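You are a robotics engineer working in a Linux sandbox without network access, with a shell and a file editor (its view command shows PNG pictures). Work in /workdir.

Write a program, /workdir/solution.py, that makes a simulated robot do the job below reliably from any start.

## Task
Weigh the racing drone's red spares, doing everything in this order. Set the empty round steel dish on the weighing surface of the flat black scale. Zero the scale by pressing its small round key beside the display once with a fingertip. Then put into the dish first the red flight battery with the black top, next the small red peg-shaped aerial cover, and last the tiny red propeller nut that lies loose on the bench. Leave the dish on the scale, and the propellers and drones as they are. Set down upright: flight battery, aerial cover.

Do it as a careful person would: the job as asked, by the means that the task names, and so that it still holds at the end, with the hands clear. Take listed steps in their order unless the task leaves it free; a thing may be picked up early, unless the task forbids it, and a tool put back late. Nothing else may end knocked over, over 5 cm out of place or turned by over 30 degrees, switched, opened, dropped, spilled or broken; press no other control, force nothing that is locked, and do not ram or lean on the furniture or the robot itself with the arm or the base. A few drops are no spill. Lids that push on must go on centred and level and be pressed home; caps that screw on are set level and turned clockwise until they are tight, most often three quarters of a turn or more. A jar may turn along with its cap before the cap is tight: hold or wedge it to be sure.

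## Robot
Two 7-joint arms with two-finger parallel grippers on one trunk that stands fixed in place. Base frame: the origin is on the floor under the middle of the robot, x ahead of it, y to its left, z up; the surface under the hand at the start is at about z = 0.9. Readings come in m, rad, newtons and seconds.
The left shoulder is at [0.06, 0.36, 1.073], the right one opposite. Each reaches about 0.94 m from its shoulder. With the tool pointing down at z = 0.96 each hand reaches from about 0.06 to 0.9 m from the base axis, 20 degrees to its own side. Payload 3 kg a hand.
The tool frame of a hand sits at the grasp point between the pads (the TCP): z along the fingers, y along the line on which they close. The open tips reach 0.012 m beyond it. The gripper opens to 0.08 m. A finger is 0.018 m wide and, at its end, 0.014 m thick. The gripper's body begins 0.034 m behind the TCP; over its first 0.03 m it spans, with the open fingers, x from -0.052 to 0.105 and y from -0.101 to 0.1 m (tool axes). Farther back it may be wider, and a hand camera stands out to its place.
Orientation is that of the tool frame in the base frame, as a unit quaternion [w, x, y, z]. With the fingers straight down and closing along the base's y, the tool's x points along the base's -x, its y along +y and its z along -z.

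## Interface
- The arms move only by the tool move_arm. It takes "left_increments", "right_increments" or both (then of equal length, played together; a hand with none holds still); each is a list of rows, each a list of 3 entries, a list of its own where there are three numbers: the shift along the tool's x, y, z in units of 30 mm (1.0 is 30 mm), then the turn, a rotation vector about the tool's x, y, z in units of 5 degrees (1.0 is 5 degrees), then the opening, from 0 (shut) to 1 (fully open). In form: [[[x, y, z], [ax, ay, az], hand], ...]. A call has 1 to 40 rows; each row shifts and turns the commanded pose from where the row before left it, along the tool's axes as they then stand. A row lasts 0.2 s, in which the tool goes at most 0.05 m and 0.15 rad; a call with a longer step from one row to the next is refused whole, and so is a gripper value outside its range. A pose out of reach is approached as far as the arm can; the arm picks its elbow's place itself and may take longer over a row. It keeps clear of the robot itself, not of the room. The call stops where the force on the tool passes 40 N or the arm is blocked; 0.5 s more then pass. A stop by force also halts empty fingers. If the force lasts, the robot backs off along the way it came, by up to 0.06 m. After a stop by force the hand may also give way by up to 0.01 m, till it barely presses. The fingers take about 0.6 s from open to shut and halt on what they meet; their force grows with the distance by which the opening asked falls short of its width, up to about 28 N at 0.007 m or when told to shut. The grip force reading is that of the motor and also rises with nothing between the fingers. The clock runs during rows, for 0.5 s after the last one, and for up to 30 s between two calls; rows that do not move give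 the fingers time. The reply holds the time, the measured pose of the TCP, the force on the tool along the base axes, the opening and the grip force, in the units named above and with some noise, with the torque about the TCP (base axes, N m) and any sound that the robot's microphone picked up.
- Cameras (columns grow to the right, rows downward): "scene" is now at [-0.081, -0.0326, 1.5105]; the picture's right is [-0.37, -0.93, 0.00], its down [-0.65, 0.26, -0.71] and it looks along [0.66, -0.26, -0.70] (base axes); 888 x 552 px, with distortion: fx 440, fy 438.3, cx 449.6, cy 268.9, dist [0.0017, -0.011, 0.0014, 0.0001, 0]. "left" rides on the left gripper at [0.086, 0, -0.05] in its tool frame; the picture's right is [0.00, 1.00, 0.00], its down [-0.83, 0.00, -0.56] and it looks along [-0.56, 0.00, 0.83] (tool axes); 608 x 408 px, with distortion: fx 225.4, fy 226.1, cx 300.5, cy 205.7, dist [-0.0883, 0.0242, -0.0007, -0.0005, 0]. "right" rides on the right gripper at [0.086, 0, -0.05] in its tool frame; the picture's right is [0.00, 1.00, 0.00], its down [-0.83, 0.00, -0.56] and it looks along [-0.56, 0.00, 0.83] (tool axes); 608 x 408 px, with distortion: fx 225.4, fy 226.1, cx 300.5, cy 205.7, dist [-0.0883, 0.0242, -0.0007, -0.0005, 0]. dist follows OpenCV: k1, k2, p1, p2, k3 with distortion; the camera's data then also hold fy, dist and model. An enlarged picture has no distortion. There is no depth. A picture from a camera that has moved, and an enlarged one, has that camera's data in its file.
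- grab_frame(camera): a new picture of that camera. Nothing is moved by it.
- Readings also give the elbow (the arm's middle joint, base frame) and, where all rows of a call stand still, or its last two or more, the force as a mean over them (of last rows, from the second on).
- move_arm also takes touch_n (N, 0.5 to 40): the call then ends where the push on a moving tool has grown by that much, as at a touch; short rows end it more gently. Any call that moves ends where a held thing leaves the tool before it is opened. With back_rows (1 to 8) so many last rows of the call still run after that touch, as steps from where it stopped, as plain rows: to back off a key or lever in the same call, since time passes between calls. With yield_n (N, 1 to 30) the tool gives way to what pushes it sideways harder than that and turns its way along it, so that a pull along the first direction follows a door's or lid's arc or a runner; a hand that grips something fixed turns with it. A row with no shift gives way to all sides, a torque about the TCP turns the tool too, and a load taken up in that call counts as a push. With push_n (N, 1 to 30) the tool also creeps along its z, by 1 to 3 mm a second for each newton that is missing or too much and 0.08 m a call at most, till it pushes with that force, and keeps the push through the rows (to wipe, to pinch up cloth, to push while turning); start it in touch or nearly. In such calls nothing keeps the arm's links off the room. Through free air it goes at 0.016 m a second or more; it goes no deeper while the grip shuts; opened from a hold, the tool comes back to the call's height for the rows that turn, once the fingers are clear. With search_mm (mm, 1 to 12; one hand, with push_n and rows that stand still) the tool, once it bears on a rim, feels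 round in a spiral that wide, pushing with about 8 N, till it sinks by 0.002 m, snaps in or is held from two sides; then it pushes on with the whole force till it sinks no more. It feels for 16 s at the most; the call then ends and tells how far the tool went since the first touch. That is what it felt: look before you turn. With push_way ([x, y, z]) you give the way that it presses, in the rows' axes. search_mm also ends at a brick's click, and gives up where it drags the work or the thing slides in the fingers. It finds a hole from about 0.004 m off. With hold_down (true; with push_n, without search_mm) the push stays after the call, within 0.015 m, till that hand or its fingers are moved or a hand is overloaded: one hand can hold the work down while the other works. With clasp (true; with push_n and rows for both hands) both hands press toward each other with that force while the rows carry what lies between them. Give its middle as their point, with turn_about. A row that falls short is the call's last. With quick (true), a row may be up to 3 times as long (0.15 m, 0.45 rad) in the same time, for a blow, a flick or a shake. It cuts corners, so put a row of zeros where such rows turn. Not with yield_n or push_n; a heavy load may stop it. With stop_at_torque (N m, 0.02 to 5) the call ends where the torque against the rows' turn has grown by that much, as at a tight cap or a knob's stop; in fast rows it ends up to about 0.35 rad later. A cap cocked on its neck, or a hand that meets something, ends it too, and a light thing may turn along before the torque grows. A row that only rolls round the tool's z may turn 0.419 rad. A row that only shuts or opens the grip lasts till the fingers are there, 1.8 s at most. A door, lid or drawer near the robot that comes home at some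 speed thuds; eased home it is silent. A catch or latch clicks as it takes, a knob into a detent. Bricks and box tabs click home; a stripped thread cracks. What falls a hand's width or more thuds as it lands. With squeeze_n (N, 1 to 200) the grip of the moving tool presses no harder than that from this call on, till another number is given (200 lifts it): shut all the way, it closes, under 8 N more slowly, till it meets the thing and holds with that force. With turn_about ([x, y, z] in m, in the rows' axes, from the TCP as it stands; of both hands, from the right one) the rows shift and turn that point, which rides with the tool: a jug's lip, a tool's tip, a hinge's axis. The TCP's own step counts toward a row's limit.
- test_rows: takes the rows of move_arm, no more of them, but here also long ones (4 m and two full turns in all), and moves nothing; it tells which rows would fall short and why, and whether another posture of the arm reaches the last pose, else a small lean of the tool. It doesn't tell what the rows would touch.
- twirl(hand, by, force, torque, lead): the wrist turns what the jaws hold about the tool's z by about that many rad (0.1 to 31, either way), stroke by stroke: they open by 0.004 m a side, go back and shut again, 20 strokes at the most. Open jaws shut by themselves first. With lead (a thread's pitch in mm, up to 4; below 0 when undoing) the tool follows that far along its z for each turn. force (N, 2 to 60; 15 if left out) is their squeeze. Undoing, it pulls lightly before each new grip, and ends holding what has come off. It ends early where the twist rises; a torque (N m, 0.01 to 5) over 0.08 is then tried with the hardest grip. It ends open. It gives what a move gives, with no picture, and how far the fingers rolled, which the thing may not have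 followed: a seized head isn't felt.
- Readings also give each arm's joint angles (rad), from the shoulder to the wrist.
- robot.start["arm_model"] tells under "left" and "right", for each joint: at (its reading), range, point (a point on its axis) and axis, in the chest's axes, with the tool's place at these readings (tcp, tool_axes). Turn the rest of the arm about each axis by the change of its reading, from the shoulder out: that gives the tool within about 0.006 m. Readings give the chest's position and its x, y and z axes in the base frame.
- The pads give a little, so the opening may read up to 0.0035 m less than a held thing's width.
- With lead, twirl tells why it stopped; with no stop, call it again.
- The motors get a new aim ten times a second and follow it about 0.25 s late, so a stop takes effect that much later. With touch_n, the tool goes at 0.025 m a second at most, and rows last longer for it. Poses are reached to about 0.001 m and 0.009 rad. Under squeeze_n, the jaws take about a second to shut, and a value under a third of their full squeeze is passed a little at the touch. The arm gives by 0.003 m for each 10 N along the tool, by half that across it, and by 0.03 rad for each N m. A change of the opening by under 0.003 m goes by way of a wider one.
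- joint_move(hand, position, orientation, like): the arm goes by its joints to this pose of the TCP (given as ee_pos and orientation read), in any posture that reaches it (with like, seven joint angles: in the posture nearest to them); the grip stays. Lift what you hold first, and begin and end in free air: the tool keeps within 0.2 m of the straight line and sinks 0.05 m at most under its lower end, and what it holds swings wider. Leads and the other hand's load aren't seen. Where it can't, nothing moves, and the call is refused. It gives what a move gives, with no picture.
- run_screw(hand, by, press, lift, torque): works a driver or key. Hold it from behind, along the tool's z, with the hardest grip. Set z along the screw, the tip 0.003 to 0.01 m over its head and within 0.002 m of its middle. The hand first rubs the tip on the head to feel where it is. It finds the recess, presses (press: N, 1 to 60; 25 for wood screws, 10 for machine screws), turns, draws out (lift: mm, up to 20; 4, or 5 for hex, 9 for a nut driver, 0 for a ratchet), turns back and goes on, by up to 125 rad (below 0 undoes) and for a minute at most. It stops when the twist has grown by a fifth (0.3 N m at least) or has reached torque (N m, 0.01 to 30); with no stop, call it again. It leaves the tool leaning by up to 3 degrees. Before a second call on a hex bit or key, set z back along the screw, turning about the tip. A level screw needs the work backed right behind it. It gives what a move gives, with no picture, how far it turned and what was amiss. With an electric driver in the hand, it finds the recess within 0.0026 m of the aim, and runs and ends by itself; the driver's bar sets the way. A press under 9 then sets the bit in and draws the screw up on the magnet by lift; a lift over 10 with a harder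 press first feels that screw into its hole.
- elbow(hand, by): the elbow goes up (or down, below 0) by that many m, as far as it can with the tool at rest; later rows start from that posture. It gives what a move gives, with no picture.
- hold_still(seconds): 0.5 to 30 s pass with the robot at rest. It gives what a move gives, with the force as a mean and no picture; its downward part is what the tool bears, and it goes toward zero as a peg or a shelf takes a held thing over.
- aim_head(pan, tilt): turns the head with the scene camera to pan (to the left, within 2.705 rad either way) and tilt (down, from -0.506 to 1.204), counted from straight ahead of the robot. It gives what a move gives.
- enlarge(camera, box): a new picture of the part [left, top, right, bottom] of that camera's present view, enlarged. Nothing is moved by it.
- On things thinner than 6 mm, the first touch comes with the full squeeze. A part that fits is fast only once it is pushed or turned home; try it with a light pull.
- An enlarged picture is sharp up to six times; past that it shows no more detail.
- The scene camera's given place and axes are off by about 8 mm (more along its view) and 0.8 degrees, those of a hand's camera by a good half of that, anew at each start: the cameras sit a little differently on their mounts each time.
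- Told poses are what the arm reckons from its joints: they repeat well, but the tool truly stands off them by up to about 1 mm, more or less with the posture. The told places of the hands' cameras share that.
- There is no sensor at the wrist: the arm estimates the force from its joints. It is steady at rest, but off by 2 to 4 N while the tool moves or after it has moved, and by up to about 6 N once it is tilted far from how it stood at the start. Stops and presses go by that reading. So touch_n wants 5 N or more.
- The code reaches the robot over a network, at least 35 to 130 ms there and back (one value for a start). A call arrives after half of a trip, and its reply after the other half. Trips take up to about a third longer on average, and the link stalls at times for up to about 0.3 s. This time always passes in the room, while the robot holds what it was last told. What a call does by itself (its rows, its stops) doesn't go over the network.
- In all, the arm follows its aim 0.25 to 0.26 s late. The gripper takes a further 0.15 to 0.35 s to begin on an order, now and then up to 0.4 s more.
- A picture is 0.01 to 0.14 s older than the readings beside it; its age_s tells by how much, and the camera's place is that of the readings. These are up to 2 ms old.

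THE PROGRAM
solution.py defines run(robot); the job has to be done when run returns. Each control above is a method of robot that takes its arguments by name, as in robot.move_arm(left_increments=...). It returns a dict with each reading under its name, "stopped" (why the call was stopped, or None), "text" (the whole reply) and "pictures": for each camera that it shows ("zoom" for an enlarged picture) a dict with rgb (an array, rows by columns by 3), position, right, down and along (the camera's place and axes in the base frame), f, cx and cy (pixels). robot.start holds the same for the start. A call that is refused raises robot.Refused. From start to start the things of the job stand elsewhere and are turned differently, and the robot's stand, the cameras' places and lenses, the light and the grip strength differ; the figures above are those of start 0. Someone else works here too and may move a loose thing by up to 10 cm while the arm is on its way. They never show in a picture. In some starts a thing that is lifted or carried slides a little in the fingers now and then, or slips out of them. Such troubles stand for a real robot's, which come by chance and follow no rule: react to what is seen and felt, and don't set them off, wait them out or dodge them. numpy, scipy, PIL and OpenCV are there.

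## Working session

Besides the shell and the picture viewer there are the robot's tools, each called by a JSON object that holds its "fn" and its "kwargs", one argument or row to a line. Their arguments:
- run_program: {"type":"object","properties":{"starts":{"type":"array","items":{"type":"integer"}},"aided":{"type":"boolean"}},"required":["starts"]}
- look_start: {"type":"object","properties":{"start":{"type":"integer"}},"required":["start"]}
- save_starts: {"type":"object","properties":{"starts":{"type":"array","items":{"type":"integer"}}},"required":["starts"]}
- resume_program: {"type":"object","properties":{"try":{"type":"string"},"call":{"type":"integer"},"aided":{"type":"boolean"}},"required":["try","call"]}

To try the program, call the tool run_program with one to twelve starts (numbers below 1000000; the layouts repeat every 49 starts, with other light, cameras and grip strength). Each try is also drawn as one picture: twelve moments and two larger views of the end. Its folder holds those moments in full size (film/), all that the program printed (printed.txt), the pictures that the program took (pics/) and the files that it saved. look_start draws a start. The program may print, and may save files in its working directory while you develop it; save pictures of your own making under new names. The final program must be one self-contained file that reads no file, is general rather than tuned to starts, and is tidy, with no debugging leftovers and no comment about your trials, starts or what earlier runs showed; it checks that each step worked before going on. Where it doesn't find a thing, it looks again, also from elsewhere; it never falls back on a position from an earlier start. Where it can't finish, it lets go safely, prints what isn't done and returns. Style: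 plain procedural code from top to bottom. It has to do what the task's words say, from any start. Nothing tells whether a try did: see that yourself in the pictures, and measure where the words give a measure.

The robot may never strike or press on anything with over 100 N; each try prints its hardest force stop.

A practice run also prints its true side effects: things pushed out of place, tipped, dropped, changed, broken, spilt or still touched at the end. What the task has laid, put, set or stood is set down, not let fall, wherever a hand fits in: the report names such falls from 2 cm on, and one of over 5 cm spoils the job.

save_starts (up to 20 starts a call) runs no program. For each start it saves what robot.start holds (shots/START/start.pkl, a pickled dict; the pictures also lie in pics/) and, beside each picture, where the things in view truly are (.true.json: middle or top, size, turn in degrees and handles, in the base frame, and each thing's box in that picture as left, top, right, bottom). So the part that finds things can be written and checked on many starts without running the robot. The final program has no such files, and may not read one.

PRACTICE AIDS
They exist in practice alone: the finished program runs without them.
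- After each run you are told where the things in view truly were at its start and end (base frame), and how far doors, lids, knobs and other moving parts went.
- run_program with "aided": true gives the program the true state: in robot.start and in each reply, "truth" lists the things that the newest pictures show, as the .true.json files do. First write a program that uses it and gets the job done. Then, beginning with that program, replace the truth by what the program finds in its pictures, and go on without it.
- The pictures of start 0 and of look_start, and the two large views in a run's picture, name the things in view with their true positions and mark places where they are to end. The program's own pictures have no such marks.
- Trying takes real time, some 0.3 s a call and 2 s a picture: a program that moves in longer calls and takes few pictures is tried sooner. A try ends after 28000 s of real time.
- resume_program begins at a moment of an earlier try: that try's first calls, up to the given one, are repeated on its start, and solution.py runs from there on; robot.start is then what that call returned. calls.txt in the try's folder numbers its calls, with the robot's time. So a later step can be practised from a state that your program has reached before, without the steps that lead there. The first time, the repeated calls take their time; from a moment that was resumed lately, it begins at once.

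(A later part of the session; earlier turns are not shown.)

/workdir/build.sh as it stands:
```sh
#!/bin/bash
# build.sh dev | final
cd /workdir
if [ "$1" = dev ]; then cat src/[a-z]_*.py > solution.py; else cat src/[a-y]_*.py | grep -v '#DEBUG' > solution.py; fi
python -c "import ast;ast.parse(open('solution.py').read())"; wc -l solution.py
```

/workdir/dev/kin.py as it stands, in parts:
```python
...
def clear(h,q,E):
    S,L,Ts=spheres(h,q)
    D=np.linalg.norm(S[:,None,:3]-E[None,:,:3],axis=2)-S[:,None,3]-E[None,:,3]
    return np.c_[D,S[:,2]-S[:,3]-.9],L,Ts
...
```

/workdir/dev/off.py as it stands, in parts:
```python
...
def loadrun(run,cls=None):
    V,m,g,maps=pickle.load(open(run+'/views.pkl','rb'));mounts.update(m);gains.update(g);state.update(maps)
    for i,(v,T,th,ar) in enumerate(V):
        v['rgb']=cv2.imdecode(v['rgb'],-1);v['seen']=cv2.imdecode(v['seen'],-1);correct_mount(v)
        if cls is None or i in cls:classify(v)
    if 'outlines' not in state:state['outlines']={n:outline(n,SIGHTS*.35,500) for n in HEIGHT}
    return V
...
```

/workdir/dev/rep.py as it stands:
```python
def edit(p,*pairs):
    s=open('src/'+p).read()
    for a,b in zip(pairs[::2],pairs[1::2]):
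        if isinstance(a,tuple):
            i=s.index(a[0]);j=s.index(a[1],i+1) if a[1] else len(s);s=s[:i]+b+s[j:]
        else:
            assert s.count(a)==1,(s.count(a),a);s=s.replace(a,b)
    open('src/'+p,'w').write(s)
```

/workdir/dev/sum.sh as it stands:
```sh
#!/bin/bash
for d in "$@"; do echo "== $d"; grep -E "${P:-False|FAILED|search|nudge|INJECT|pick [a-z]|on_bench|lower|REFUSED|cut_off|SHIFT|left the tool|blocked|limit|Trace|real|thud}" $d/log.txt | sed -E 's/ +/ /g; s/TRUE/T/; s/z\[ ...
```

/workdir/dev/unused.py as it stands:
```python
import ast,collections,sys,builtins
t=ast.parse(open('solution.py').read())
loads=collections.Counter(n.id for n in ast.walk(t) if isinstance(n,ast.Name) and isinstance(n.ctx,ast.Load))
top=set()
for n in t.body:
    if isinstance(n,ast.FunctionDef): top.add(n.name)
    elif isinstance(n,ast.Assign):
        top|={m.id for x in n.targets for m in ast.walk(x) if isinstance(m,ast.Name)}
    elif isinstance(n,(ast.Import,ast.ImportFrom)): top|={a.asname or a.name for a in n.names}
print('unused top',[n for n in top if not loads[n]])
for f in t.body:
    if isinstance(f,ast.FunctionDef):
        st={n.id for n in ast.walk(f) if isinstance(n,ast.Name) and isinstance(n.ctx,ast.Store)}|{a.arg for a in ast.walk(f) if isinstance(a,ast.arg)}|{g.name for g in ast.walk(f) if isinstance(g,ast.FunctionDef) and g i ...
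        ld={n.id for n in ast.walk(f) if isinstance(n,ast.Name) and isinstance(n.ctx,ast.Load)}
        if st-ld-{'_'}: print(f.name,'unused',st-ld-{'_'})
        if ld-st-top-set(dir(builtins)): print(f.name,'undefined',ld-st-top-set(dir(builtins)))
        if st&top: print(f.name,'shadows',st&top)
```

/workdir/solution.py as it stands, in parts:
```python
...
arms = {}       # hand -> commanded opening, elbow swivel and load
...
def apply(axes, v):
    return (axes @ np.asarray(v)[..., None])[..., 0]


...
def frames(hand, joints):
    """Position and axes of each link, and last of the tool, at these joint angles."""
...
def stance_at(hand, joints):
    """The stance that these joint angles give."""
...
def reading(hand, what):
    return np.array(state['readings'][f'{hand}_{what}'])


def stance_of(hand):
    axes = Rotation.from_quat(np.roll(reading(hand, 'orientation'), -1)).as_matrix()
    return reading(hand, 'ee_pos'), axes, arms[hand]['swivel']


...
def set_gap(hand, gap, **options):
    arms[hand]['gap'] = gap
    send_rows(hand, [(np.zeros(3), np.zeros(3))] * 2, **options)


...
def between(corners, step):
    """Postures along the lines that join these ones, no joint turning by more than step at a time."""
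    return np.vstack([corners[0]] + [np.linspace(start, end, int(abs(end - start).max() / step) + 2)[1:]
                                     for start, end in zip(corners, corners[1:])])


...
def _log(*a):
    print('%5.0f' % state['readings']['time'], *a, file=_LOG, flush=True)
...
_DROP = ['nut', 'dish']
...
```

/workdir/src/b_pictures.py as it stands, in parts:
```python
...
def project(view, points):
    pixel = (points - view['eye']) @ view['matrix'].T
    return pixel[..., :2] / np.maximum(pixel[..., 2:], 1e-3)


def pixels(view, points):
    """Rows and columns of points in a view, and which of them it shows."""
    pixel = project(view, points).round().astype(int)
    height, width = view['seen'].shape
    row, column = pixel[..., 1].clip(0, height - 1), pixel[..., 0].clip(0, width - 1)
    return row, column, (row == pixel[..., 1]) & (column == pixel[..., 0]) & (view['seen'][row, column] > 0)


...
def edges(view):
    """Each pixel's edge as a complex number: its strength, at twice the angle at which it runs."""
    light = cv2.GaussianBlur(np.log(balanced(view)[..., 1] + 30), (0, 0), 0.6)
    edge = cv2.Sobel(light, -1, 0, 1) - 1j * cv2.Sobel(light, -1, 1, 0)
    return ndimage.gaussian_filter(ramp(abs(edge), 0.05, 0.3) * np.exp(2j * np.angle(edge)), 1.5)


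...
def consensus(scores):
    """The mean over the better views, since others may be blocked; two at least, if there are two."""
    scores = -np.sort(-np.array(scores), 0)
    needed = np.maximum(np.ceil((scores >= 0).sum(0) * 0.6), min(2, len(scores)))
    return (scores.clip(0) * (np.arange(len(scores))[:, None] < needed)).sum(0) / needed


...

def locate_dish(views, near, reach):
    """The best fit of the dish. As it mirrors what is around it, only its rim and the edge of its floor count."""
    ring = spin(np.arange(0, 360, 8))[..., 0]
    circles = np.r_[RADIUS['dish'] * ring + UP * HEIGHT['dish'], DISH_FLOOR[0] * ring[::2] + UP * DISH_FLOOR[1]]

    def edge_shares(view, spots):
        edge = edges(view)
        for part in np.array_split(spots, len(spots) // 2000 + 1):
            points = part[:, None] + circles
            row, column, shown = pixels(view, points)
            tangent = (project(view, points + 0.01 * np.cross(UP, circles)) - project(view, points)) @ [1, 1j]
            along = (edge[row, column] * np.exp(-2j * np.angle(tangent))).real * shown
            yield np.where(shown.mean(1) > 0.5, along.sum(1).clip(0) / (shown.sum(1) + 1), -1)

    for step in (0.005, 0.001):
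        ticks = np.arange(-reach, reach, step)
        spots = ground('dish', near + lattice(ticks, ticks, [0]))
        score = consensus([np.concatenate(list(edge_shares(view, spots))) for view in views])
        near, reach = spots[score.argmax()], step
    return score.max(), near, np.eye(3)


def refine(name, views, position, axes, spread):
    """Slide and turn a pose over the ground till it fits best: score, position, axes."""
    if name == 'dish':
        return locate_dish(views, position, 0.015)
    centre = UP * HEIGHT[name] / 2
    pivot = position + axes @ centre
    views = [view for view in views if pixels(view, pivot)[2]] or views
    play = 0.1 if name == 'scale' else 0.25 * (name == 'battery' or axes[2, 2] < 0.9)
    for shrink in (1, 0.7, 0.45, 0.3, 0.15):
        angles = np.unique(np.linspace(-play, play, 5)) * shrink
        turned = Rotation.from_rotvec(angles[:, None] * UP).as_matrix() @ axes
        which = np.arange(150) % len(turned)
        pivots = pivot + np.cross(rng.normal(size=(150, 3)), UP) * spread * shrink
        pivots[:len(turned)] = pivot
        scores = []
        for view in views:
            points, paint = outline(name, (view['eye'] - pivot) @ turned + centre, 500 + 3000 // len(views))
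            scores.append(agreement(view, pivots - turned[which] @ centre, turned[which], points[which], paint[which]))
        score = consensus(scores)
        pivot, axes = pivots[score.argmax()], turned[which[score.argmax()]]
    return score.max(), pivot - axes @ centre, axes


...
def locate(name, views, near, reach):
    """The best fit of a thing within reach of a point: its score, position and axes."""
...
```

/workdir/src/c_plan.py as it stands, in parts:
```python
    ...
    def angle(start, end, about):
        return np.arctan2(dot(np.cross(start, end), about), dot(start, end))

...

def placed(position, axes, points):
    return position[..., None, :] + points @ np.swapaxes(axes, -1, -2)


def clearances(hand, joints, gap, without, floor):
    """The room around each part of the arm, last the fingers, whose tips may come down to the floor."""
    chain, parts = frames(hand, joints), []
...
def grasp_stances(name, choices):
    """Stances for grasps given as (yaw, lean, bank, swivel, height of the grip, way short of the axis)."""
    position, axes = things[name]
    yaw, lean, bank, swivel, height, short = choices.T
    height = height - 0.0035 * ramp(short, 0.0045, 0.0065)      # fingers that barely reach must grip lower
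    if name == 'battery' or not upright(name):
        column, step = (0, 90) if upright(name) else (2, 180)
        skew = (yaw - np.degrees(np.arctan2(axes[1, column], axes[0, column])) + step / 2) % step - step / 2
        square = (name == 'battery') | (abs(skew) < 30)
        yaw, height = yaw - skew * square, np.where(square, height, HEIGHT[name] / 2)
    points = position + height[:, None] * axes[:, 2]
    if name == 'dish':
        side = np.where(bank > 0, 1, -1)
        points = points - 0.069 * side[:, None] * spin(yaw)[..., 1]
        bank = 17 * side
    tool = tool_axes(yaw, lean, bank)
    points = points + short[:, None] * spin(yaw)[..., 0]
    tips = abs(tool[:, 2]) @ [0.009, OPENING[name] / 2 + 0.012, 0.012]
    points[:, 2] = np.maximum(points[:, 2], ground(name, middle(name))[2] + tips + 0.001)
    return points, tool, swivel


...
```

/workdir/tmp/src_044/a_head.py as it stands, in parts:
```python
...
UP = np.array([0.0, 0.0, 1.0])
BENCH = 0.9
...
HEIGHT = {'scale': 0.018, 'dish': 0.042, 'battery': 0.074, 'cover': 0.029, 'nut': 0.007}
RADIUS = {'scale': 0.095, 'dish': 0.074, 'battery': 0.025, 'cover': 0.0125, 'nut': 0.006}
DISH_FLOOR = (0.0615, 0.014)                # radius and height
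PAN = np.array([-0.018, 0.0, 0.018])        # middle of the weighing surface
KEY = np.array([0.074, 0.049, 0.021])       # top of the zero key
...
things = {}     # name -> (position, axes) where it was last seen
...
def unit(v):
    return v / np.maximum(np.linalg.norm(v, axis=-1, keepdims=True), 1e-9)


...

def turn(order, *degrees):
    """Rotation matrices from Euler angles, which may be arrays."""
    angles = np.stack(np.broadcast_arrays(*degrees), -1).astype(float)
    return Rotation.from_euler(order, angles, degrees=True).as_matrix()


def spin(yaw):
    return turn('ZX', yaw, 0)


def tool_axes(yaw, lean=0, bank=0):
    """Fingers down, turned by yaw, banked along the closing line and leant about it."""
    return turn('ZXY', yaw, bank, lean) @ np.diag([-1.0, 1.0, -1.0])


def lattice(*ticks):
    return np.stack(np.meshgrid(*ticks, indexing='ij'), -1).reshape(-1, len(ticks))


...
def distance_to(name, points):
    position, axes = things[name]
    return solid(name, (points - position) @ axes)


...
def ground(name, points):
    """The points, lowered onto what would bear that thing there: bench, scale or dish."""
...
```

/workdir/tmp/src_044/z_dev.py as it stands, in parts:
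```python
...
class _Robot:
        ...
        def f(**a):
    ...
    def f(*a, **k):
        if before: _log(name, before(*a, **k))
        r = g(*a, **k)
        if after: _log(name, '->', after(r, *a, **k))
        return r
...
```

```bash
cd /workdir && for d in runs/0[2-4]*; do [ -f $d/log.txt ] || continue; n=$(grep -c INJECT $d/log.txt); if [ $n = 0 ]; then echo "run $(grep -o 'The [a-z]* slipped' $d/printed.txt | awk '{print $2}' | tr '\n' ' ')"; fi; done | sort | uniq -c; grep -l "dish slipped" runs/*/printed.txt; P='INJECT|accept.*dish|search' dev/sum.sh runs/046_start5 | head -24; P='INJECT|accept.*(dish|nut)|search|slipped' dev/sum.sh runs/046_start8 | head -30
```

```text
     54 run 
      4 run battery 
      2 run battery battery 
      1 run battery cover 
      5 run cover 
      1 run cover battery nut 
      1 run cover cover 
      1 run cover nut nut nut 
      1 run nut 
      3 run nut nut 
runs/013_start17/printed.txt
runs/034_start11/printed.txt
runs/035_start11/printed.txt
runs/035_start44/printed.txt
runs/046_start14/printed.txt
runs/046_start39/printed.txt
runs/046_start5/printed.txt
== runs/046_start5
 111 accept -> dish True 0.66 [ 0.371 -0.221 0.921]  yaw 0 T [0.37, -0.22, 0.921] yaw -90.0 tilt 0 foot 0.9
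 111 INJECT miss nut
 254 accept -> dish True 0.66 [ 0.37 -0.22 0.921]  yaw 0 T [0.37, -0.22, 0.921] yaw -90.0 tilt 0 foot 0.9
 258 accept -> dish True 0.62 [ 0.37 -0.22 0.921]  yaw 0 T [0.37, -0.22, 0.921] yaw -90.0 tilt 0 foot 0.9
 268 INJECT dish [0.304 0.002 0.977]
 272 search dish
 290 accept -> dish True 0.48 [ 0.348 -0.053 0.921]  yaw 0 T [0.347, -0.056, 0.931] yaw -66.0 tilt 15 foot 0.883
 298 search dish
 315 accept -> dish False 0.46 [ 0.348 -0.053 0.921]  yaw 0 T [0.347, -0.056, 0.931] yaw -66.0 tilt 15 foot 0.883
 335 accept -> dish False 0.42 [ 0.349 -0.053 0.921]  yaw 0 T [0.347, -0.056, 0.931] yaw -66.0 tilt 15 foot 0.883
 352 accept -> dish False 0.39 [ 0.336 -0.071 0.921]  yaw 0 T [0.347, -0.056, 0.931] yaw -66.0 tilt 15 foot 0.883
 379 accept -> dish False 0.24 [0.535 0.233 0.921]  yaw 0 T [0.347, -0.056, 0.931] yaw -66.0 tilt 15 foot 0.883
 401 accept -> dish False 0.23 [ 0.736 -0.004 0.921]  yaw 0 T [0.347, -0.056, 0.931] yaw -66.0 tilt 15 foot 0.883
 422 accept -> dish False 0.15 [ 0.715 -0.225 0.921]  yaw 0 T [0.347, -0.056, 0.931] yaw -66.0 tilt 15 foot 0.883
 448 accept -> dish False 0.29 [0.418 0.098 0.939]  yaw 0 T [0.347, -0.056, 0.931] yaw -66.0 tilt 15 foot 0.883
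 474 accept -> dish False 0.20 [ 0.694 -0.183 0.921]  yaw 0 T [0.347, -0.056, 0.931] yaw -66.0 tilt 15 foot 0.883
 496 accept -> dish False 0.19 [ 0.832 -0.411 0.921]  yaw 0 T [0.347, -0.056, 0.931] yaw -66.0 tilt 15 foot 0.883
 523 accept -> dish False 0.15 [ 0.76 -0.015 0.921]  yaw 0 T [0.347, -0.056, 0.931] yaw -66.0 tilt 15 foot 0.883
== runs/046_start8
 97 accept -> dish True 0.60 [ 0.419 -0.27 0.921]  yaw 0 T [0.42, -0.27, 0.921] yaw -90.0 tilt 0 foot 0.9
 97 INJECT miss nut
 219 accept -> nut True 0.62 [ 0.426 -0.126 0.903]  yaw 0 T [0.427, -0.126, 0.903] yaw -90.0 tilt 0 foot 0.9
 229 accept -> dish True 0.58 [ 0.418 -0.268 0.921]  yaw 0 T [0.42, -0.27, 0.921] yaw -90.0 tilt 0 foot 0.9
 233 search dish
 251 accept -> dish True 0.64 [ 0.379 -0.197 0.921]  yaw 0 T [0.38, -0.198, 0.921] yaw -92.0 tilt 0 foot 0.9
 256 accept -> dish True 0.66 [ 0.38 -0.198 0.921]  yaw 0 T [0.38, -0.198, 0.921] yaw -92.0 tilt 0 foot 0.9
 260 accept -> dish True 0.63 [ 0.38 -0.197 0.921]  yaw 0 T [0.38, -0.198, 0.921] yaw -92.0 tilt 0 foot 0.9
 269 INJECT dish [ 0.326 -0.03 0.979]
 286 accept -> dish True 0.58 [0.387 0.017 0.939]  yaw 0 T [0.39, 0.017, 0.939] yaw -64.0 tilt 0 foot 0.918
 343 search battery
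 437 accept -> nut True 0.84 [ 0.427 -0.126 0.903]  yaw 0 T [0.427, -0.126, 0.903] yaw -90.0 tilt 0 foot 0.9
 441 accept -> nut True 0.83 [ 0.428 -0.127 0.903]  yaw 0 T [0.427, -0.126, 0.903] yaw -90.0 tilt 0 foot 0.9
 452 INJECT nut [ 0.387 -0.021 0.978]
 457 search nut
 472 accept -> nut True 0.72 [ 0.387 -0.02 0.935]  yaw 0 T [0.387, -0.02, 0.935] yaw -120.0 tilt 0 foot 0.932
 480 accept -> nut True 0.84 [ 0.387 -0.021 0.935]  yaw 0 T [0.387, -0.02, 0.935] yaw -120.0 tilt 0 foot 0.932
 484 accept -> nut True 0.76 [ 0.387 -0.02 0.935]  yaw 0 T [0.387, -0.02, 0.935] yaw -120.0 tilt 0 foot 0.932
 505 accept -> nut True 0.84 [ 0.386 -0.021 0.935]  yaw 0 T [0.386, -0.021, 0.935] yaw -119.0 tilt 0 foot 0.932
 526 accept -> nut True 0.75 [ 0.387 -0.021 0.935]  yaw 0 T [0.386, -0.021, 0.935] yaw -119.0 tilt 0 foot 0.932
```

View /workdir/runs/046_start5/film.png

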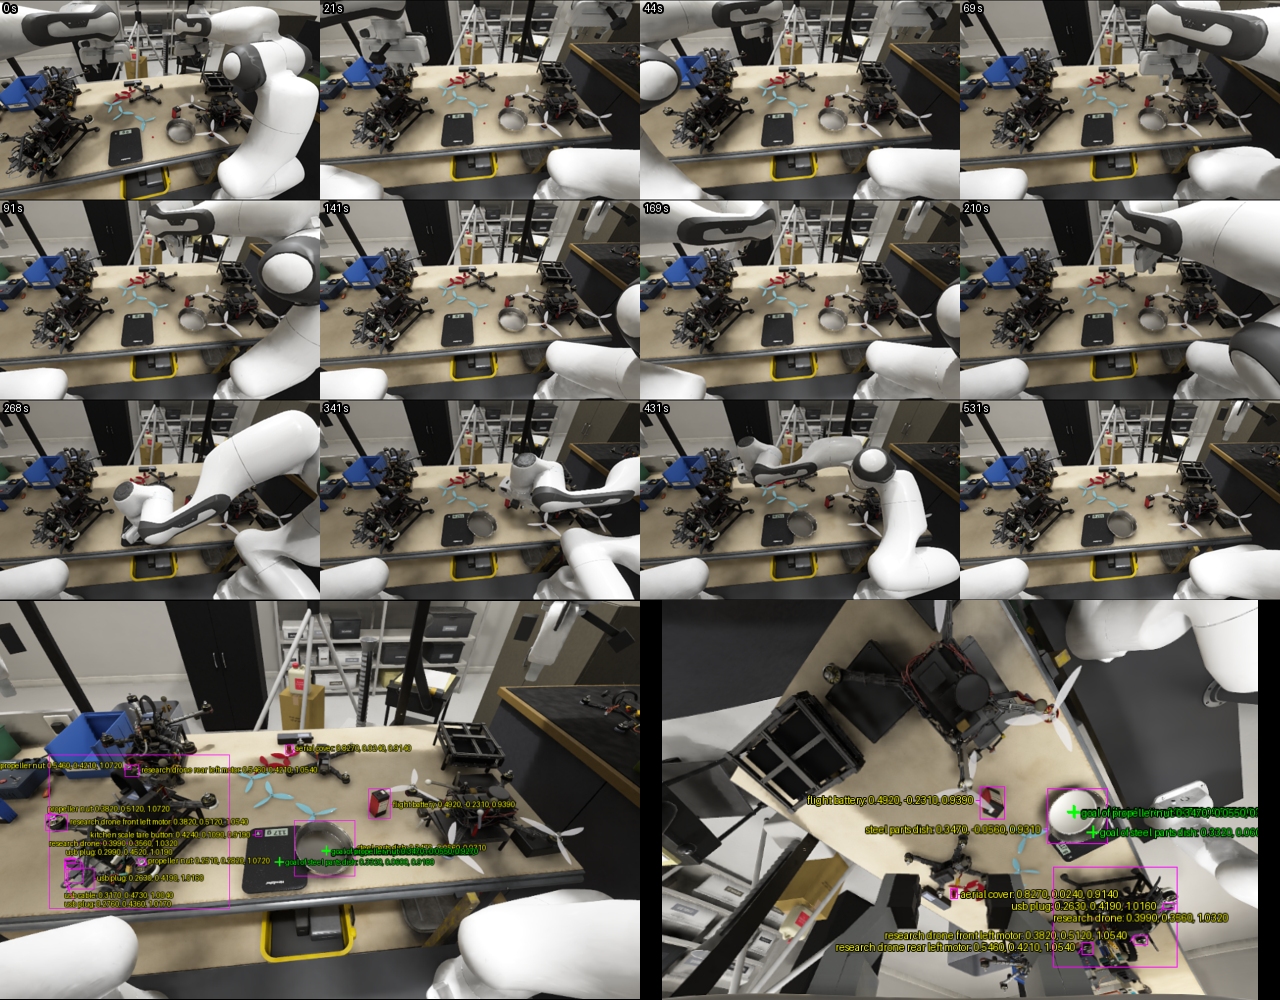

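```bash
cd /workdir && cat > tmp/e.py <<'EOF'
import sys; sys.path.insert(0,'dev')
from rep import edit
edit('a_head.py','''PAN = np''','''DISH_FOOT = 0.059                           # radius of its underside
PAN = np''')
edit('b_pictures.py', ('def locate_dish(', 'def refine('), '''def dish_rests(spots):
    """Positions and axes of the dish at rest over these spots: level, or leaning on the scale's edge."""
    positions = ground('dish', spots)
    gap, *beside = (distance_to('scale', positions + step) for step in ((0, 0, 0.01), (1e-4, 0, 0.01), (0, 1e-4, 0.01)))
    edge = unit(np.c_[gap - beside[1], beside[0] - gap, 0 * gap])
    tilt = (np.arctan2(HEIGHT['scale'], gap + DISH_FOOT) * (gap < DISH_FOOT) * (positions[:, 2] == BENCH))[:, None]
    return positions + UP * DISH_FOOT * np.sin(tilt), Rotation.from_rotvec(edge * tilt).as_matrix()


def locate_dish(views, near, reach):
    """The best fit of the dish. As it mirrors what is around it, only its rim and the edge of its floor count."""
    ring = spin(np.arange(0, 360, 8))[..., 0]
    circles = np.r_[RADIUS['dish'] * ring + UP * HEIGHT['dish'], DISH_FLOOR[0] * ring[::2] + UP * DISH_FLOOR[1]]

    def edge_shares(view, positions, axes):
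        edge = edges(view)
        for part in np.array_split(np.arange(len(axes)), len(axes) // 2000 + 1):
            points = placed(positions[part], axes[part], circles)
            row, column, shown = pixels(view, points)
            tangent = (project(view, points + 0.01 * np.cross(UP, circles)) - project(view, points)) @ [1, 1j]
            along = (edge[row, column] * np.exp(-2j * np.angle(tangent))).real * shown
            yield np.where(shown.mean(1) > 0.5, along.sum(1).clip(0) / (shown.sum(1) + 1), -1)

    for step in (0.005, 0.001):
        ticks = np.arange(-reach, reach, step)
        positions, axes = dish_rests(near + lattice(ticks, ticks, [0]))
        score = consensus([np.concatenate(list(edge_shares(view, positions, axes))) for view in views])
        near, reach = positions[score.argmax()], step
    return score.max(), near, axes[score.argmax()]


''')
edit('c_plan.py', '''    points = position + height[:, None] * axes[:, 2]
    if name == 'dish':
        side = np.where(bank > 0, 1, -1)
        points = points - 0.069 * side[:, None] * spin(yaw)[..., 1]
        bank = 17 * side
    tool = tool_axes(yaw, lean, bank)
    points = points + short[:, None] * spin(yaw)[..., 0]
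''','''    points = position + height[:, None] * axes[:, 2] + short[:, None] * spin(yaw)[..., 0]
    tool = tool_axes(yaw, lean, bank)
    if name == 'dish':      # by the sloping wall, on either side
        side = np.where(bank > 0, 1, -1)
        points = points - 0.069 * side[:, None] * (axes @ spin(yaw))[..., 1]
        tool = axes @ tool_axes(yaw, lean, 17 * side)
''', '''def placed(position, axes, points):
    return position[..., None, :] + points @ np.swapaxes(axes, -1, -2)


''','')
edit('a_head.py','''def turn(order''','''def placed(position, axes, points):
    """Points given in a frame, or in each of many frames, as they lie in the base frame."""
    return position[..., None, :] + points @ np.swapaxes(axes, -1, -2)


def turn(order''')
EOF
python tmp/e.py && cat > dev/m30.py <<'EOF'
from off import *
for r in sys.argv[1:]:
    V=loadrun('runs/'+r,[]);things.clear();things.update(next(v[2] for v in V if len(v[2])==5))
    t=time.time();f=locate('dish',[v[0] for v in V[:2]+V[2:34:2]],np.array([.62,0,.9]),.45);print(r,'survey %.2f'%f[0],f[1],f[2][:,2],'%.1fs'%(time.time()-t))
    for i in range(36,len(V)):
        if V[i][0]['camera']=='scene' and all(V[j][0]['camera']!='scene' for j in range(i-3,i)):
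            T=V[i][1]['steel parts dish'];f=locate('dish',[v[0] for v in V[i-3:i+1]],np.array(T['centre']),.18)
            print(' ',i,'%.2f'%f[0],f[1]+f[2][:,2]*.021,f[2][:,2],T['centre'],T['tilt'])
            if i>66:break
EOF
python dev/m30.py 046_start5 046_start14
```

```text
046_start5 survey 0.66 [ 0.371 -0.221  0.9  ] [ 0. -0.  1.] 5.1s
  72 0.57 [ 0.349 -0.056  0.932] [-0.001 -0.184  0.983] [0.347, -0.056, 0.931] 15
046_start14 survey 0.64 [ 0.469 -0.17   0.9  ] [0. 0. 1.] 4.9s
  72 0.67 [0.435 0.108 0.939] [0. 0. 1.] [0.436, 0.107, 0.939] 0
```

```bash
cd /workdir && cat > tmp/e.py <<'EOF'
import sys; sys.path.insert(0,'dev')
from rep import edit
edit('b_pictures.py', ("    positions = ground('dish', spots)", 'def locate_dish('), '''    probes = spots * [1, 1, 0] + UP * (BENCH + 0.01)
    gap, ahead, aside = (distance_to('scale', probes + step) for step in (0, (1e-4, 0, 0), (0, 1e-4, 0)))
    edge = unit(np.c_[gap - aside, ahead - gap, 0 * gap])
    tilt = np.where((gap >= 0) & (gap < DISH_FOOT), np.arctan2(HEIGHT['scale'], gap + DISH_FOOT), 0)[:, None]
    return ground('dish', spots) + UP * DISH_FOOT * np.sin(tilt), Rotation.from_rotvec(edge * tilt).as_matrix()


''')
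EOF
python tmp/e.py && python dev/m30.py 046_start5 && cat > dev/dropdish.py <<'EOF'

# ---- fault injection: let go of the dish over the scale's edge
_pass = pass_along; _DROP = ['dish']
def pass_along(hand, path, goal):
    n = arms[hand]['load'] and arms[hand]['load'][0]
    if n in _DROP:
        _DROP.remove(n); path = between(path, .03); P, A = frames(hand, path)[-1]
        c = (P + apply(A, arms[hand]['load'][1][0])) * [1, 1, 0] + UP * .91
        k = int(np.argmax(distance_to('scale', c) < np.random.default_rng().uniform(0, .05)))
        _pass(hand, np.r_[path[:k:4], path[k:k + 1]], stance_at(hand, path[k])); _log('INJECT', n, stance_of(hand)[0])
        set_gap(hand, float(reading(hand, 'finger_gap')) + .014); set_gap(hand, 0.0); return
    _pass(hand, path, goal)
EOF
./build.sh dev; cat dev/dropdish.py >> solution.py
```

```text
046_start5 survey 0.66 [ 0.371 -0.221  0.9  ] [ 0. -0.  1.] 5.0s
  72 0.57 [ 0.349 -0.056  0.932] [-0.001 -0.184  0.983] [0.347, -0.056, 0.931] 15
1679 solution.py
```

{"fn": "run_program", "kwargs": {
  "starts": [5,8,16,13],
  "aided": true
}}

```text
start 5: the program ran to its end; ended at 474 s after 302 calls; force stops 0; side effects: none; picture: runs/047_start5/film.png
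truly, at the start (base frame, m): steel parts dish middle [0.37, -0.22, 0.921], turned -90.0 degrees; kitchen scale pan top [0.332, 0.06, 0.918], turned 90.0 degrees; kitchen scale tare button middle [0.424, 0.109, 0.919], slid to -0.0 (shut 0.0, open 0.002); flight battery middle [0.492, -0.231, 0.939], turned -68.0 degrees; dish top [0.37, -0.22, 0.914], turned -90.0 degrees; aerial cover middle [0.827, 0.024, 0.914], turned -90.0 degrees; propeller nut middle [0.377, -0.076, 0.903], turned -90.0 degrees; propeller nut middle [0.421, 0.201, 1.072], turned -90.0 degrees; research drone rear right motor middle [0.421, 0.201, 1.054], turned to -0.0 degrees (shut 0.0, open 360.0); large clockwise propeller middle [0.517, -0.333, 0.986], turned -22.0 degrees; survey drone front left motor middle [0.499, -0.325, 0.976], turned to 0.0 degrees (shut 0.0, open 360.0); propeller nut middle [0.655, 0.302, 1.07], turned -90.0 degrees; second research drone front right motor middle [0.655, 0.302, 1.052], turned to -0.0 degrees (shut 0.0, open 360.0); propeller nut middle [0.813, -0.208, 0.936], turned -90.0 degrees; sensor frame middle [0.715, -0.593, 0.953], turned -90.0 degrees; propeller nut middle [0.637, -0.159, 0.936], turned -90.0 degrees
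truly, at the end (base frame, m): steel parts dish middle [0.333, 0.063, 0.939], turned -24.0 degrees; kitchen scale pan top [0.332, 0.06, 0.918], turned 90.0 degrees; kitchen scale tare button middle [0.424, 0.109, 0.919], slid to -0.0 (shut 0.0, open 0.002); flight battery middle [0.312, 0.088, 0.971], turned -19.0 degrees; dish top [0.333, 0.063, 0.932], turned -24.0 degrees; aerial cover middle [0.37, 0.063, 0.946], turned 110.0 degrees; propeller nut middle [0.324, 0.026, 0.935], turned -118.0 degrees; propeller nut middle [0.382, 0.512, 1.072], turned -90.0 degrees; research drone front left motor middle [0.382, 0.512, 1.054], turned to 0.0 degrees (shut 0.0, open 360.0); propeller nut middle [0.546, 0.421, 1.072], turned -90.0 degrees; research drone rear left motor middle [0.546, 0.421, 1.054], turned to 0.0 degrees (shut 0.0, open 360.0); usb plug middle [0.299, 0.452, 1.019], turned -122.0 degrees; research drone middle [0.399, 0.356, 1.032], turned -90.0 degrees; usb cable middle [0.317, 0.473, 1.004]; usb plug middle [0.276, 0.436, 1.017], turned -122.0 degrees; propeller nut middle [0.251, 0.282, 1.072], turned -90.0 degrees
truly, parts that move: kitchen scale tare button slides from 0 (shut) to 2 (open) mm: -0 at the start, -0 to 1.5 on the way, -0 at the end; research drone rear right motor turns from 0 (shut) to 360 (open) degrees: -0 at the start, -0 to -0 on the way, -0 at the end; survey drone front left motor turns from 0 (shut) to 360 (open) degrees: 0 at the start, 0 to 0 on the way, 0 at the end; second research drone front right motor turns from 0 (shut) to 360 (open) degrees: -0 at the start, -0 to -0 on the way, -0 at the end; research drone front left motor turns from 0 (shut) to 360 (open) degrees: 0 at the start, 0 to 0 on the way, 0 at the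 end; research drone rear left motor turns from 0 (shut) to 360 (open) degrees: 0 at the start, 0 to 0 on the way, 0 at the end; research drone front right motor turns from 0 (shut) to 360 (open) degrees: -0 at the start, -0 to -0 on the way, -0 at the end; far racing drone front left motor turns from 0 (shut) to 360 (open) degrees: -0 at the start, -0 to -0 on the way, -0 at the end
The dish slipped from the fingers.

start 8: the program ran to its end; ended at 347 s after 230 calls; force stops 0; side effects: none; picture: runs/047_start8/film.png
truly, at the start (base frame, m): steel parts dish middle [0.42, -0.27, 0.921], turned -90.0 degrees; kitchen scale pan top [0.382, 0.01, 0.918], turned 90.0 degrees; kitchen scale tare button middle [0.474, 0.058, 0.919], slid to -0.0 (shut 0.0, open 0.002); flight battery middle [0.563, -0.284, 0.939], turned 116.0 degrees; dish top [0.42, -0.27, 0.914], turned -90.0 degrees; aerial cover middle [0.877, -0.027, 0.914], turned -90.0 degrees; propeller nut middle [0.427, -0.126, 0.903], turned -90.0 degrees; propeller nut middle [0.471, 0.151, 1.072], turned -90.0 degrees; research drone rear right motor middle [0.471, 0.151, 1.054], turned to -0.0 degrees (shut 0.0, open 360.0); propeller nut middle [0.548, -0.375, 0.993], turned -90.0 degrees; large clockwise propeller middle [0.566, -0.383, 0.986], turned -22.0 degrees; propeller nut middle [0.705, 0.252, 1.07], turned -90.0 degrees; survey drone middle [0.461, -0.529, 1.004], turned -90.0 degrees; survey drone front left motor middle [0.548, -0.375, 0.976], turned to 0.0 degrees (shut 0.0, open 360.0); second research drone front right motor middle [0.705, 0.252, 1.052], turned to -0.0 degrees (shut 0.0, open 360.0); propeller nut middle [0.339, -0.393, 0.993], turned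 -90.0 degrees
truly, at the end (base frame, m): steel parts dish middle [0.385, 0.006, 0.939], turned -22.0 degrees; kitchen scale pan top [0.382, 0.01, 0.918], turned 90.0 degrees; kitchen scale tare button middle [0.474, 0.058, 0.919], slid to -0.0 (shut 0.0, open 0.002); flight battery middle [0.355, 0.02, 0.971], turned 157.0 degrees; dish top [0.385, 0.006, 0.932], turned -22.0 degrees; aerial cover middle [0.415, 0.028, 0.946], turned 110.0 degrees; propeller nut middle [0.384, -0.027, 0.935], turned -99.0 degrees; propeller nut middle [0.43, 0.462, 1.072], turned -90.0 degrees; research drone front left motor middle [0.43, 0.462, 1.054], turned to -0.0 degrees (shut 0.0, open 360.0); usb plug middle [0.348, 0.402, 1.019], turned -122.0 degrees; usb plug middle [0.325, 0.386, 1.017], turned -122.0 degrees; usb plug middle [0.312, 0.369, 1.016], turned -122.0 degrees; propeller nut middle [0.339, -0.393, 0.993], turned -90.0 degrees; usb cable middle [0.309, 0.409, 0.997]; large anticlockwise propeller middle [0.322, -0.403, 0.986], turned -150.0 degrees; research drone middle [0.449, 0.307, 1.032], turned -90.0 degrees
truly, parts that move: kitchen scale tare button slides from 0 (shut) to 2 (open) mm: -0 at the start, -0 to 1.3 on the way, -0 at the end; research drone rear right motor turns from 0 (shut) to 360 (open) degrees: -0 at the start, -0 to -0 on the way, -0 at the end; survey drone front left motor turns from 0 (shut) to 360 (open) degrees: 0 at the start, 0 to 0 on the way, 0 at the end; second research drone front right motor turns from 0 (shut) to 360 (open) degrees: -0 at the start, -0 to -0 on the way, -0 at the end; research drone front left motor turns from 0 (shut) to 360 (open) degrees: -0 at the start, -0 to -0 on the way, -0 at the end; survey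 drone front right motor turns from 0 (shut) to 360 (open) degrees: 0 at the start, 0 to 0 on the way, 0 at the end; research drone rear left motor turns from 0 (shut) to 360 (open) degrees: -0 at the start, -0 to -0 on the way, -0 at the end; research drone front right motor turns from 0 (shut) to 360 (open) degrees: -0 at the start, -0 to -0 on the way, -0 at the end

start 16: the program ran to its end; ended at 414 s after 282 calls; force stops 0; side effects: none; picture: runs/047_start16/film.png
truly, at the start (base frame, m): steel parts dish middle [0.47, -0.17, 0.921], turned -90.0 degrees; kitchen scale pan top [0.432, 0.11, 0.918], turned 90.0 degrees; kitchen scale tare button middle [0.524, 0.158, 0.919], slid to -0.0 (shut 0.0, open 0.002); flight battery middle [0.589, -0.181, 0.939], turned 168.0 degrees; dish top [0.47, -0.17, 0.914], turned -90.0 degrees; aerial cover middle [0.927, 0.073, 0.914], turned -90.0 degrees; propeller nut middle [0.477, -0.026, 0.903], turned -90.0 degrees; propeller nut middle [0.521, 0.251, 1.072], turned -90.0 degrees; propeller nut middle [0.755, 0.352, 1.07], turned -90.0 degrees; research drone rear right motor middle [0.521, 0.251, 1.054], turned to -0.0 degrees (shut 0.0, open 360.0); second research drone front right motor middle [0.755, 0.352, 1.052], turned to -0.0 degrees (shut 0.0, open 360.0); propeller nut middle [0.598, -0.275, 0.993], turned -90.0 degrees; large clockwise propeller middle [0.616, -0.283, 0.986], turned -22.0 degrees; survey drone front left motor middle [0.598, -0.275, 0.976], turned to 0.0 degrees (shut 0.0, open 360.0); propeller nut middle [0.389, -0.293, 0.993], turned -90.0 degrees; propeller nut middle [0.645, 0.472, 1.072], turned -90.0 degrees
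truly, at the end (base frame, m): steel parts dish middle [0.44, 0.111, 0.939], turned -59.0 degrees; kitchen scale pan top [0.432, 0.11, 0.918], turned 90.0 degrees; kitchen scale tare button middle [0.524, 0.158, 0.919], slid to -0.0 (shut 0.0, open 0.002); flight battery middle [0.426, 0.136, 0.971], turned -180.0 degrees; dish top [0.44, 0.111, 0.932], turned -59.0 degrees; aerial cover middle [0.476, 0.111, 0.946], turned -24.0 degrees; propeller nut middle [0.422, 0.079, 0.935], turned -100.0 degrees; propeller nut middle [0.48, 0.562, 1.072], turned -90.0 degrees; propeller nut middle [0.35, 0.333, 1.072], turned -90.0 degrees; research drone front left motor middle [0.48, 0.562, 1.054], turned to -0.0 degrees (shut 0.0, open 360.0); research drone front right motor middle [0.35, 0.333, 1.054], turned to -0.0 degrees (shut 0.0, open 360.0); usb plug middle [0.398, 0.502, 1.019], turned -122.0 degrees; usb plug middle [0.375, 0.486, 1.017], turned -122.0 degrees; usb plug middle [0.362, 0.469, 1.016], turned -122.0 degrees; usb cable middle [0.337, 0.445, 1.006]; research drone middle [0.499, 0.407, 1.032], turned -90.0 degrees
truly, parts that move: kitchen scale tare button slides from 0 (shut) to 2 (open) mm: -0 at the start, -0 to 1.5 on the way, -0 at the end; research drone rear right motor turns from 0 (shut) to 360 (open) degrees: -0 at the start, -0 to -0 on the way, -0 at the end; second research drone front right motor turns from 0 (shut) to 360 (open) degrees: -0 at the start, -0 to -0 on the way, -0 at the end; survey drone front left motor turns from 0 (shut) to 360 (open) degrees: 0 at the start, 0 to 0 on the way, 0 at the end; survey drone front right motor turns from 0 (shut) to 360 (open) degrees: 0 at the start, 0 to 0 on the way, 0 at the end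; research drone front left motor turns from 0 (shut) to 360 (open) degrees: -0 at the start, -0 to -0 on the way, -0 at the end; research drone front right motor turns from 0 (shut) to 360 (open) degrees: -0 at the start, -0 to -0 on the way, -0 at the end; research drone rear left motor turns from 0 (shut) to 360 (open) degrees: -0 at the start, -0 to -0 on the way, -0 at the end

start 13: the program ran to its end; ended at 428 s after 286 calls; force stops 0; side effects: none; picture: runs/047_start13/film.png
truly, at the start (base frame, m): steel parts dish middle [0.42, -0.22, 0.921], turned -90.0 degrees; kitchen scale pan top [0.382, 0.06, 0.918], turned 90.0 degrees; kitchen scale tare button middle [0.474, 0.108, 0.919], slid to -0.0 (shut 0.0, open 0.002); flight battery middle [0.6, -0.237, 0.939], turned 90.0 degrees; dish top [0.42, -0.22, 0.914], turned -90.0 degrees; aerial cover middle [0.877, 0.023, 0.914], turned -90.0 degrees; propeller nut middle [0.427, -0.076, 0.903], turned -90.0 degrees; propeller nut middle [0.471, 0.201, 1.072], turned -90.0 degrees; research drone rear right motor middle [0.471, 0.201, 1.054], turned to -0.0 degrees (shut 0.0, open 360.0); propeller nut middle [0.3, 0.283, 1.072], turned -90.0 degrees; kitchen scale middle [0.4, 0.06, 0.909], turned 90.0 degrees; research drone front right motor middle [0.3, 0.283, 1.054], turned to -0.0 degrees (shut 0.0, open 360.0); propeller nut middle [0.548, -0.325, 0.993], turned -90.0 degrees; large clockwise propeller middle [0.566, -0.333, 0.986], turned -22.0 degrees; survey drone front left motor middle [0.548, -0.325, 0.976], turned to 0.0 degrees (shut 0.0, open 360.0); survey drone middle [0.461, -0.479, 1.004], turned -90.0 degrees
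truly, at the end (base frame, m): steel parts dish middle [0.383, 0.061, 0.939], turned -64.0 degrees; kitchen scale pan top [0.382, 0.06, 0.918], turned 90.0 degrees; kitchen scale tare button middle [0.474, 0.108, 0.919], slid to -0.0 (shut 0.0, open 0.002); flight battery middle [0.359, 0.081, 0.971], turned 129.0 degrees; dish top [0.383, 0.061, 0.932], turned -64.0 degrees; aerial cover middle [0.416, 0.041, 0.946], turned 60.0 degrees; propeller nut middle [0.383, 0.023, 0.935], turned -107.0 degrees; propeller nut middle [0.43, 0.512, 1.072], turned -90.0 degrees; research drone front left motor middle [0.43, 0.512, 1.054], turned to -0.0 degrees (shut 0.0, open 360.0); usb plug middle [0.348, 0.452, 1.019], turned -122.0 degrees; research drone rear left motor middle [0.595, 0.422, 1.054], turned to -0.0 degrees (shut 0.0, open 360.0); usb plug middle [0.325, 0.436, 1.017], turned -122.0 degrees; propeller nut middle [0.3, 0.283, 1.072], turned -90.0 degrees; usb plug middle [0.312, 0.419, 1.016], turned -122.0 degrees; research drone middle [0.449, 0.357, 1.032], turned -90.0 degrees; research drone front right motor middle [0.3, 0.283, 1.054], turned to -0.0 degrees (shut 0.0, open 360.0)
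truly, parts that move: kitchen scale tare button slides from 0 (shut) to 2 (open) mm: -0 at the start, -0 to 1.5 on the way, -0 at the end; research drone rear right motor turns from 0 (shut) to 360 (open) degrees: -0 at the start, -0 to -0 on the way, -0 at the end; research drone front right motor turns from 0 (shut) to 360 (open) degrees: -0 at the start, -0 to -0 on the way, -0 at the end; survey drone front left motor turns from 0 (shut) to 360 (open) degrees: 0 at the start, 0 to 0 on the way, 0 at the end; research drone front left motor turns from 0 (shut) to 360 (open) degrees: -0 at the start, -0 to -0 on the way, -0 at the end; research drone rear left motor turns from 0 (shut) to 360 (open) degrees: -0 at the start, -0 to -0 on the way, -0 at the end; second research drone front right motor turns from 0 (shut) to 360 (open) degrees: -0 at the start, -0 to -0 on the way, -0 at the end; far racing drone front left motor turns from 0 (shut) to 360 (open) degrees: -0 at the start, -0 to -0 on the way, -0 at the end
The dish slipped from the fingers.
```

```bash
cd /workdir && P='INJECT|accept.*dish|search|pick dish|HELD dish' dev/sum.sh runs/047_start{5,13,16}
```

```text
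== runs/047_start5
 104 accept -> dish True 0.66 [ 0.371 -0.221 0.921]  yaw 0 T [0.37, -0.22, 0.921] yaw -90.0 tilt 0 foot 0.9
 104 pick dish r [0.3497, -0.1554, 0.93] y18 l0 b-17 s0 [117 171 207 137 129 105 34 10]
 139 accept -> dish True 0.68 [ 0.37 -0.22 0.921]  yaw 0 T [0.37, -0.22, 0.921] yaw -90.0 tilt 0 foot 0.9
 143 accept -> dish True 0.64 [ 0.371 -0.221 0.921]  yaw 0 T [0.37, -0.22, 0.921] yaw -90.0 tilt 0 foot 0.9
 153 INJECT dish [0.308 0.005 0.976]
 158 search dish
 176 accept -> dish True 0.58 [ 0.352 -0.058 0.931] z[ 0. -0.2 1. ] yaw 0 T [0.349, -0.059, 0.931] yaw -66.0 tilt 14 foot 0.885
 176 pick dish r [0.3515, 0.0081, 0.9524] y-180 l0 b7 s0 [120 188 224 207 140 93 55 19]
 186 accept -> dish True 0.40 [ 0.355 -0.056 0.931] z[ 0. -0.2 1. ] yaw 0 T [0.349, -0.059, 0.931] yaw -66.0 tilt 14 foot 0.885
 190 search dish
 204 accept -> dish True 0.56 [ 0.352 -0.058 0.931] z[ 0. -0.2 1. ] yaw 0 T [0.349, -0.059, 0.931] yaw -66.0 tilt 14 foot 0.885
 204 pick dish r [0.351, 0.0083, 0.9524] y1 l-0 b-7 s0 [120 188 224 207 140 123 55 19]
 209 accept -> dish True 0.53 [ 0.351 -0.057 0.931] z[ 0. -0.2 1. ] yaw 0 T [0.349, -0.059, 0.931] yaw -66.0 tilt 14 foot 0.885
 213 accept -> dish True 0.38 [ 0.352 -0.055 0.932] z[ 0. -0.2 1. ] yaw 0 T [0.349, -0.059, 0.931] yaw -66.0 tilt 14 foot 0.885
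 224 HELD dish [0.333 0.06 0.97 ] T [0.332, 0.062, 0.969] yaw -23.0 tilt 2 foot 0.944
 234 accept -> dish True 0.65 [0.332 0.062 0.939] z[ 0. -0. 1.] yaw 0 T [0.333, 0.063, 0.939] yaw -24.0 tilt 0 foot 0.918
 386 search nut
== runs/047_start13
 103 accept -> dish True 0.66 [ 0.419 -0.219 0.921] z[ 0. -0. 1.] yaw 0 T [0.42, -0.22, 0.921] yaw -90.0 tilt 0 foot 0.9
 103 pick dish r [0.4472, -0.156, 0.93] y-24 l-0 b-17 s0 [145 228 223 161 147 114 34 10]
 138 accept -> dish True 0.66 [ 0.42 -0.218 0.921] z[ 0. -0. 1.] yaw 0 T [0.42, -0.22, 0.921] yaw -90.0 tilt 0 foot 0.9
 142 search dish
 164 accept -> dish True 0.64 [ 0.498 -0.199 0.921]  yaw 0 T [0.499, -0.199, 0.921] yaw -88.0 tilt 0 foot 0.9
 164 pick dish r [0.4532, -0.1466, 0.93] y-139 l-0 b17 s0 [145 227 227 122 120 101 34 10]
 175 accept -> dish True 0.61 [ 0.498 -0.199 0.921]  yaw 0 T [0.499, -0.199, 0.921] yaw -88.0 tilt 0 foot 0.9
 179 accept -> dish True 0.63 [ 0.498 -0.198 0.921]  yaw 0 T [0.499, -0.199, 0.921] yaw -88.0 tilt 0 foot 0.9
 192 INJECT dish [0.347 0.032 0.976]
 196 search dish
 210 accept -> dish True 0.64 [ 0.405 -0.005 0.939] z[ 0. -0. 1.] yaw 0 T [0.405, -0.005, 0.939] yaw -70.0 tilt 0 foot 0.918
 210 pick dish r [0.4522, -0.0547, 0.948] y43 l0 b17 s0 [145 229 227 203 161 104 52 28]
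 216 accept -> dish True 0.66 [ 0.405 -0.004 0.939] z[ 0. -0. 1.] yaw 0 T [0.405, -0.005, 0.939] yaw -70.0 tilt 0 foot 0.918
 220 accept -> dish True 0.66 [ 0.405 -0.005 0.939] z[ 0. -0. 1.] yaw 0 T [0.405, -0.005, 0.939] yaw -70.0 tilt 0 foot 0.918
 230 HELD dish [0.384 0.062 0.971] T [0.383, 0.061, 0.97] yaw -64.0 tilt 1 foot 0.947
 241 accept -> dish True 0.67 [0.383 0.06 0.939] z[ 0. -0. 1.] yaw 0 T [0.383, 0.061, 0.939] yaw -64.0 tilt 0 foot 0.918
== runs/047_start16
 95 accept -> dish True 0.67 [ 0.471 -0.172 0.921]  yaw 0 T [0.47, -0.17, 0.921] yaw -90.0 tilt 0 foot 0.9
 176 search cover
 196 pick dish r [0.4431, -0.1089, 0.93] y24 l-0 b-17 s0 [180 249 232 135 126 105 34 10]
 210 accept -> dish True 0.65 [ 0.471 -0.17 0.921]  yaw 0 T [0.47, -0.17, 0.921] yaw -90.0 tilt 0 foot 0.9
 214 accept -> dish True 0.62 [ 0.471 -0.171 0.921]  yaw 0 T [0.47, -0.17, 0.921] yaw -90.0 tilt 0 foot 0.9
 224 INJECT dish [0.403 0.079 0.977]
 231 HELD dish [0.433 0.11 0.969] T [0.439, 0.114, 0.944] yaw -59.0 tilt 7 foot 0.914
 241 accept -> dish True 0.64 [0.441 0.111 0.939] z[ 0. -0. 1.] yaw 0 T [0.44, 0.112, 0.939] yaw -59.0 tilt 0 foot 0.918
```

```bash
cd /workdir && ./build.sh final && python dev/unused.py; awk 'length>120' solution.py; grep -nEi "debug|truth|open\(|pickle|trial|start [0-9]|TODO|\.start" solution.py; grep -n "print(" solution.py; grep -nE "#" solution.py | grep -v -- '-----' | cut -c1-150; tail -c 120 solution.py | cat -A | tail -4; cp solution.py tmp/final_048.py; cp -r src tmp/src_048
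```

```text
1598 solution.py
unused top ['run']
on_scale unused {'_name'}
1574:    state.update(robot=robot, readings=robot.start, set_aside=[], failed=[], bumps=0,
930:            print(f'The {name} slipped from the fingers.')
1553:            print('The key clicked, but zero could not be read on the display.')
1570:        print('Not done: the dish has left the middle of the weighing surface.')
1592:        print(f'Stopped because {trouble}. Not done: {", ".join(to_do) or "the last check"}.')
21:# Shapes of the things, each in a frame at the middle of its foot with z up.
24:DISH_FLOOR = (0.0615, 0.014)                # radius and height
25:DISH_FOOT = 0.059                           # radius of its underside
26:PAN = np.array([-0.018, 0.0, 0.018])        # middle of the weighing surface
27:KEY = np.array([0.074, 0.049, 0.021])       # top of the zero key
28:DISPLAY = np.array([0.074, 0.0, 0.018])     # middle of the display
29:ZERO_WRITING = 0.036                        # "0 g" is shorter than this on it, a weight is longer
31:# The grid over the bench in which the clutter is mapped.
36:# Directions, spread evenly over the sphere, from which the things' outlines are tabulated.
41:state = {}      # the robot, its last readings and the maps
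42:mounts = {}     # camera -> shift and turn of the camera on its mount
43:gains = {}      # camera -> white balance
44:things = {}     # name -> (position, axes) where it was last seen
45:arms = {}       # hand -> commanded opening, elbow swivel and load
287:    for top in range(0, 512, 128):      # in overlapping strips, which takes far less memory
344:        heights[~np.isin(patches, patches[~under])] = 0     # what is higher stays only if it reaches in from outside
345:    low = heights < 0.06                                    # lone spikes on low clutter are noise
347:    tall = heights * (heights > 0.1)                        # so are holes in tall clutter
350:    unseen[:np.argmax(bare.mean(1) > 0.6) + 15] = False     # the free space before the bench's front edge
351:    heights[unseen] = 0.3                                   # what could not be measured counts as tall
547:# The right arm's links (length, offset, twist) and joint ranges; the left arm is its mirror image.
551:# Spheres (x, y, z, radius) that fill the links, by the number of the link's frame; 7 is the tool's.
570:COMFORT = np.array([0.025] * 6 + [0.014, 0.006])    # room wanted by the links, the hand and the fingers
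603:    for k in range(14):     # bisect for where the wrist sits around the tool's axis
699:# A load is carried as high over things as the fingers reach down along it, so that it cannot drag if it slides.
707:    height = height - 0.0035 * ramp(short, 0.0045, 0.0065)      # fingers that barely reach must grip lower
715:    if name == 'dish':      # by the sloping wall, on either side
740:        can_rise = abs(joints[:, 6] - RANGES[:, 6].mean()) < 2.65      # a stretched arm rolls its wrist as it rises
900:        state['readings'] = state['robot'].hold_still(seconds=1.0)      # till the empty fingers have shut
932:            set_gap(hand, float(reading(hand, 'finger_gap')) + 0.008)       # in case they still pinch a tip of it
1168:# Where each hand stops to look on its flight over the bench.
1175:# The least score of a fit on the bench, and on the scale, against which dark things stand out less.
1304:        position[1] -= (position - axes[:, 2] * (position @ axes[:, 2]))[1]     # the fingers centre it
            put(hand, on_bench)$
        park(hand)$
$
$
```

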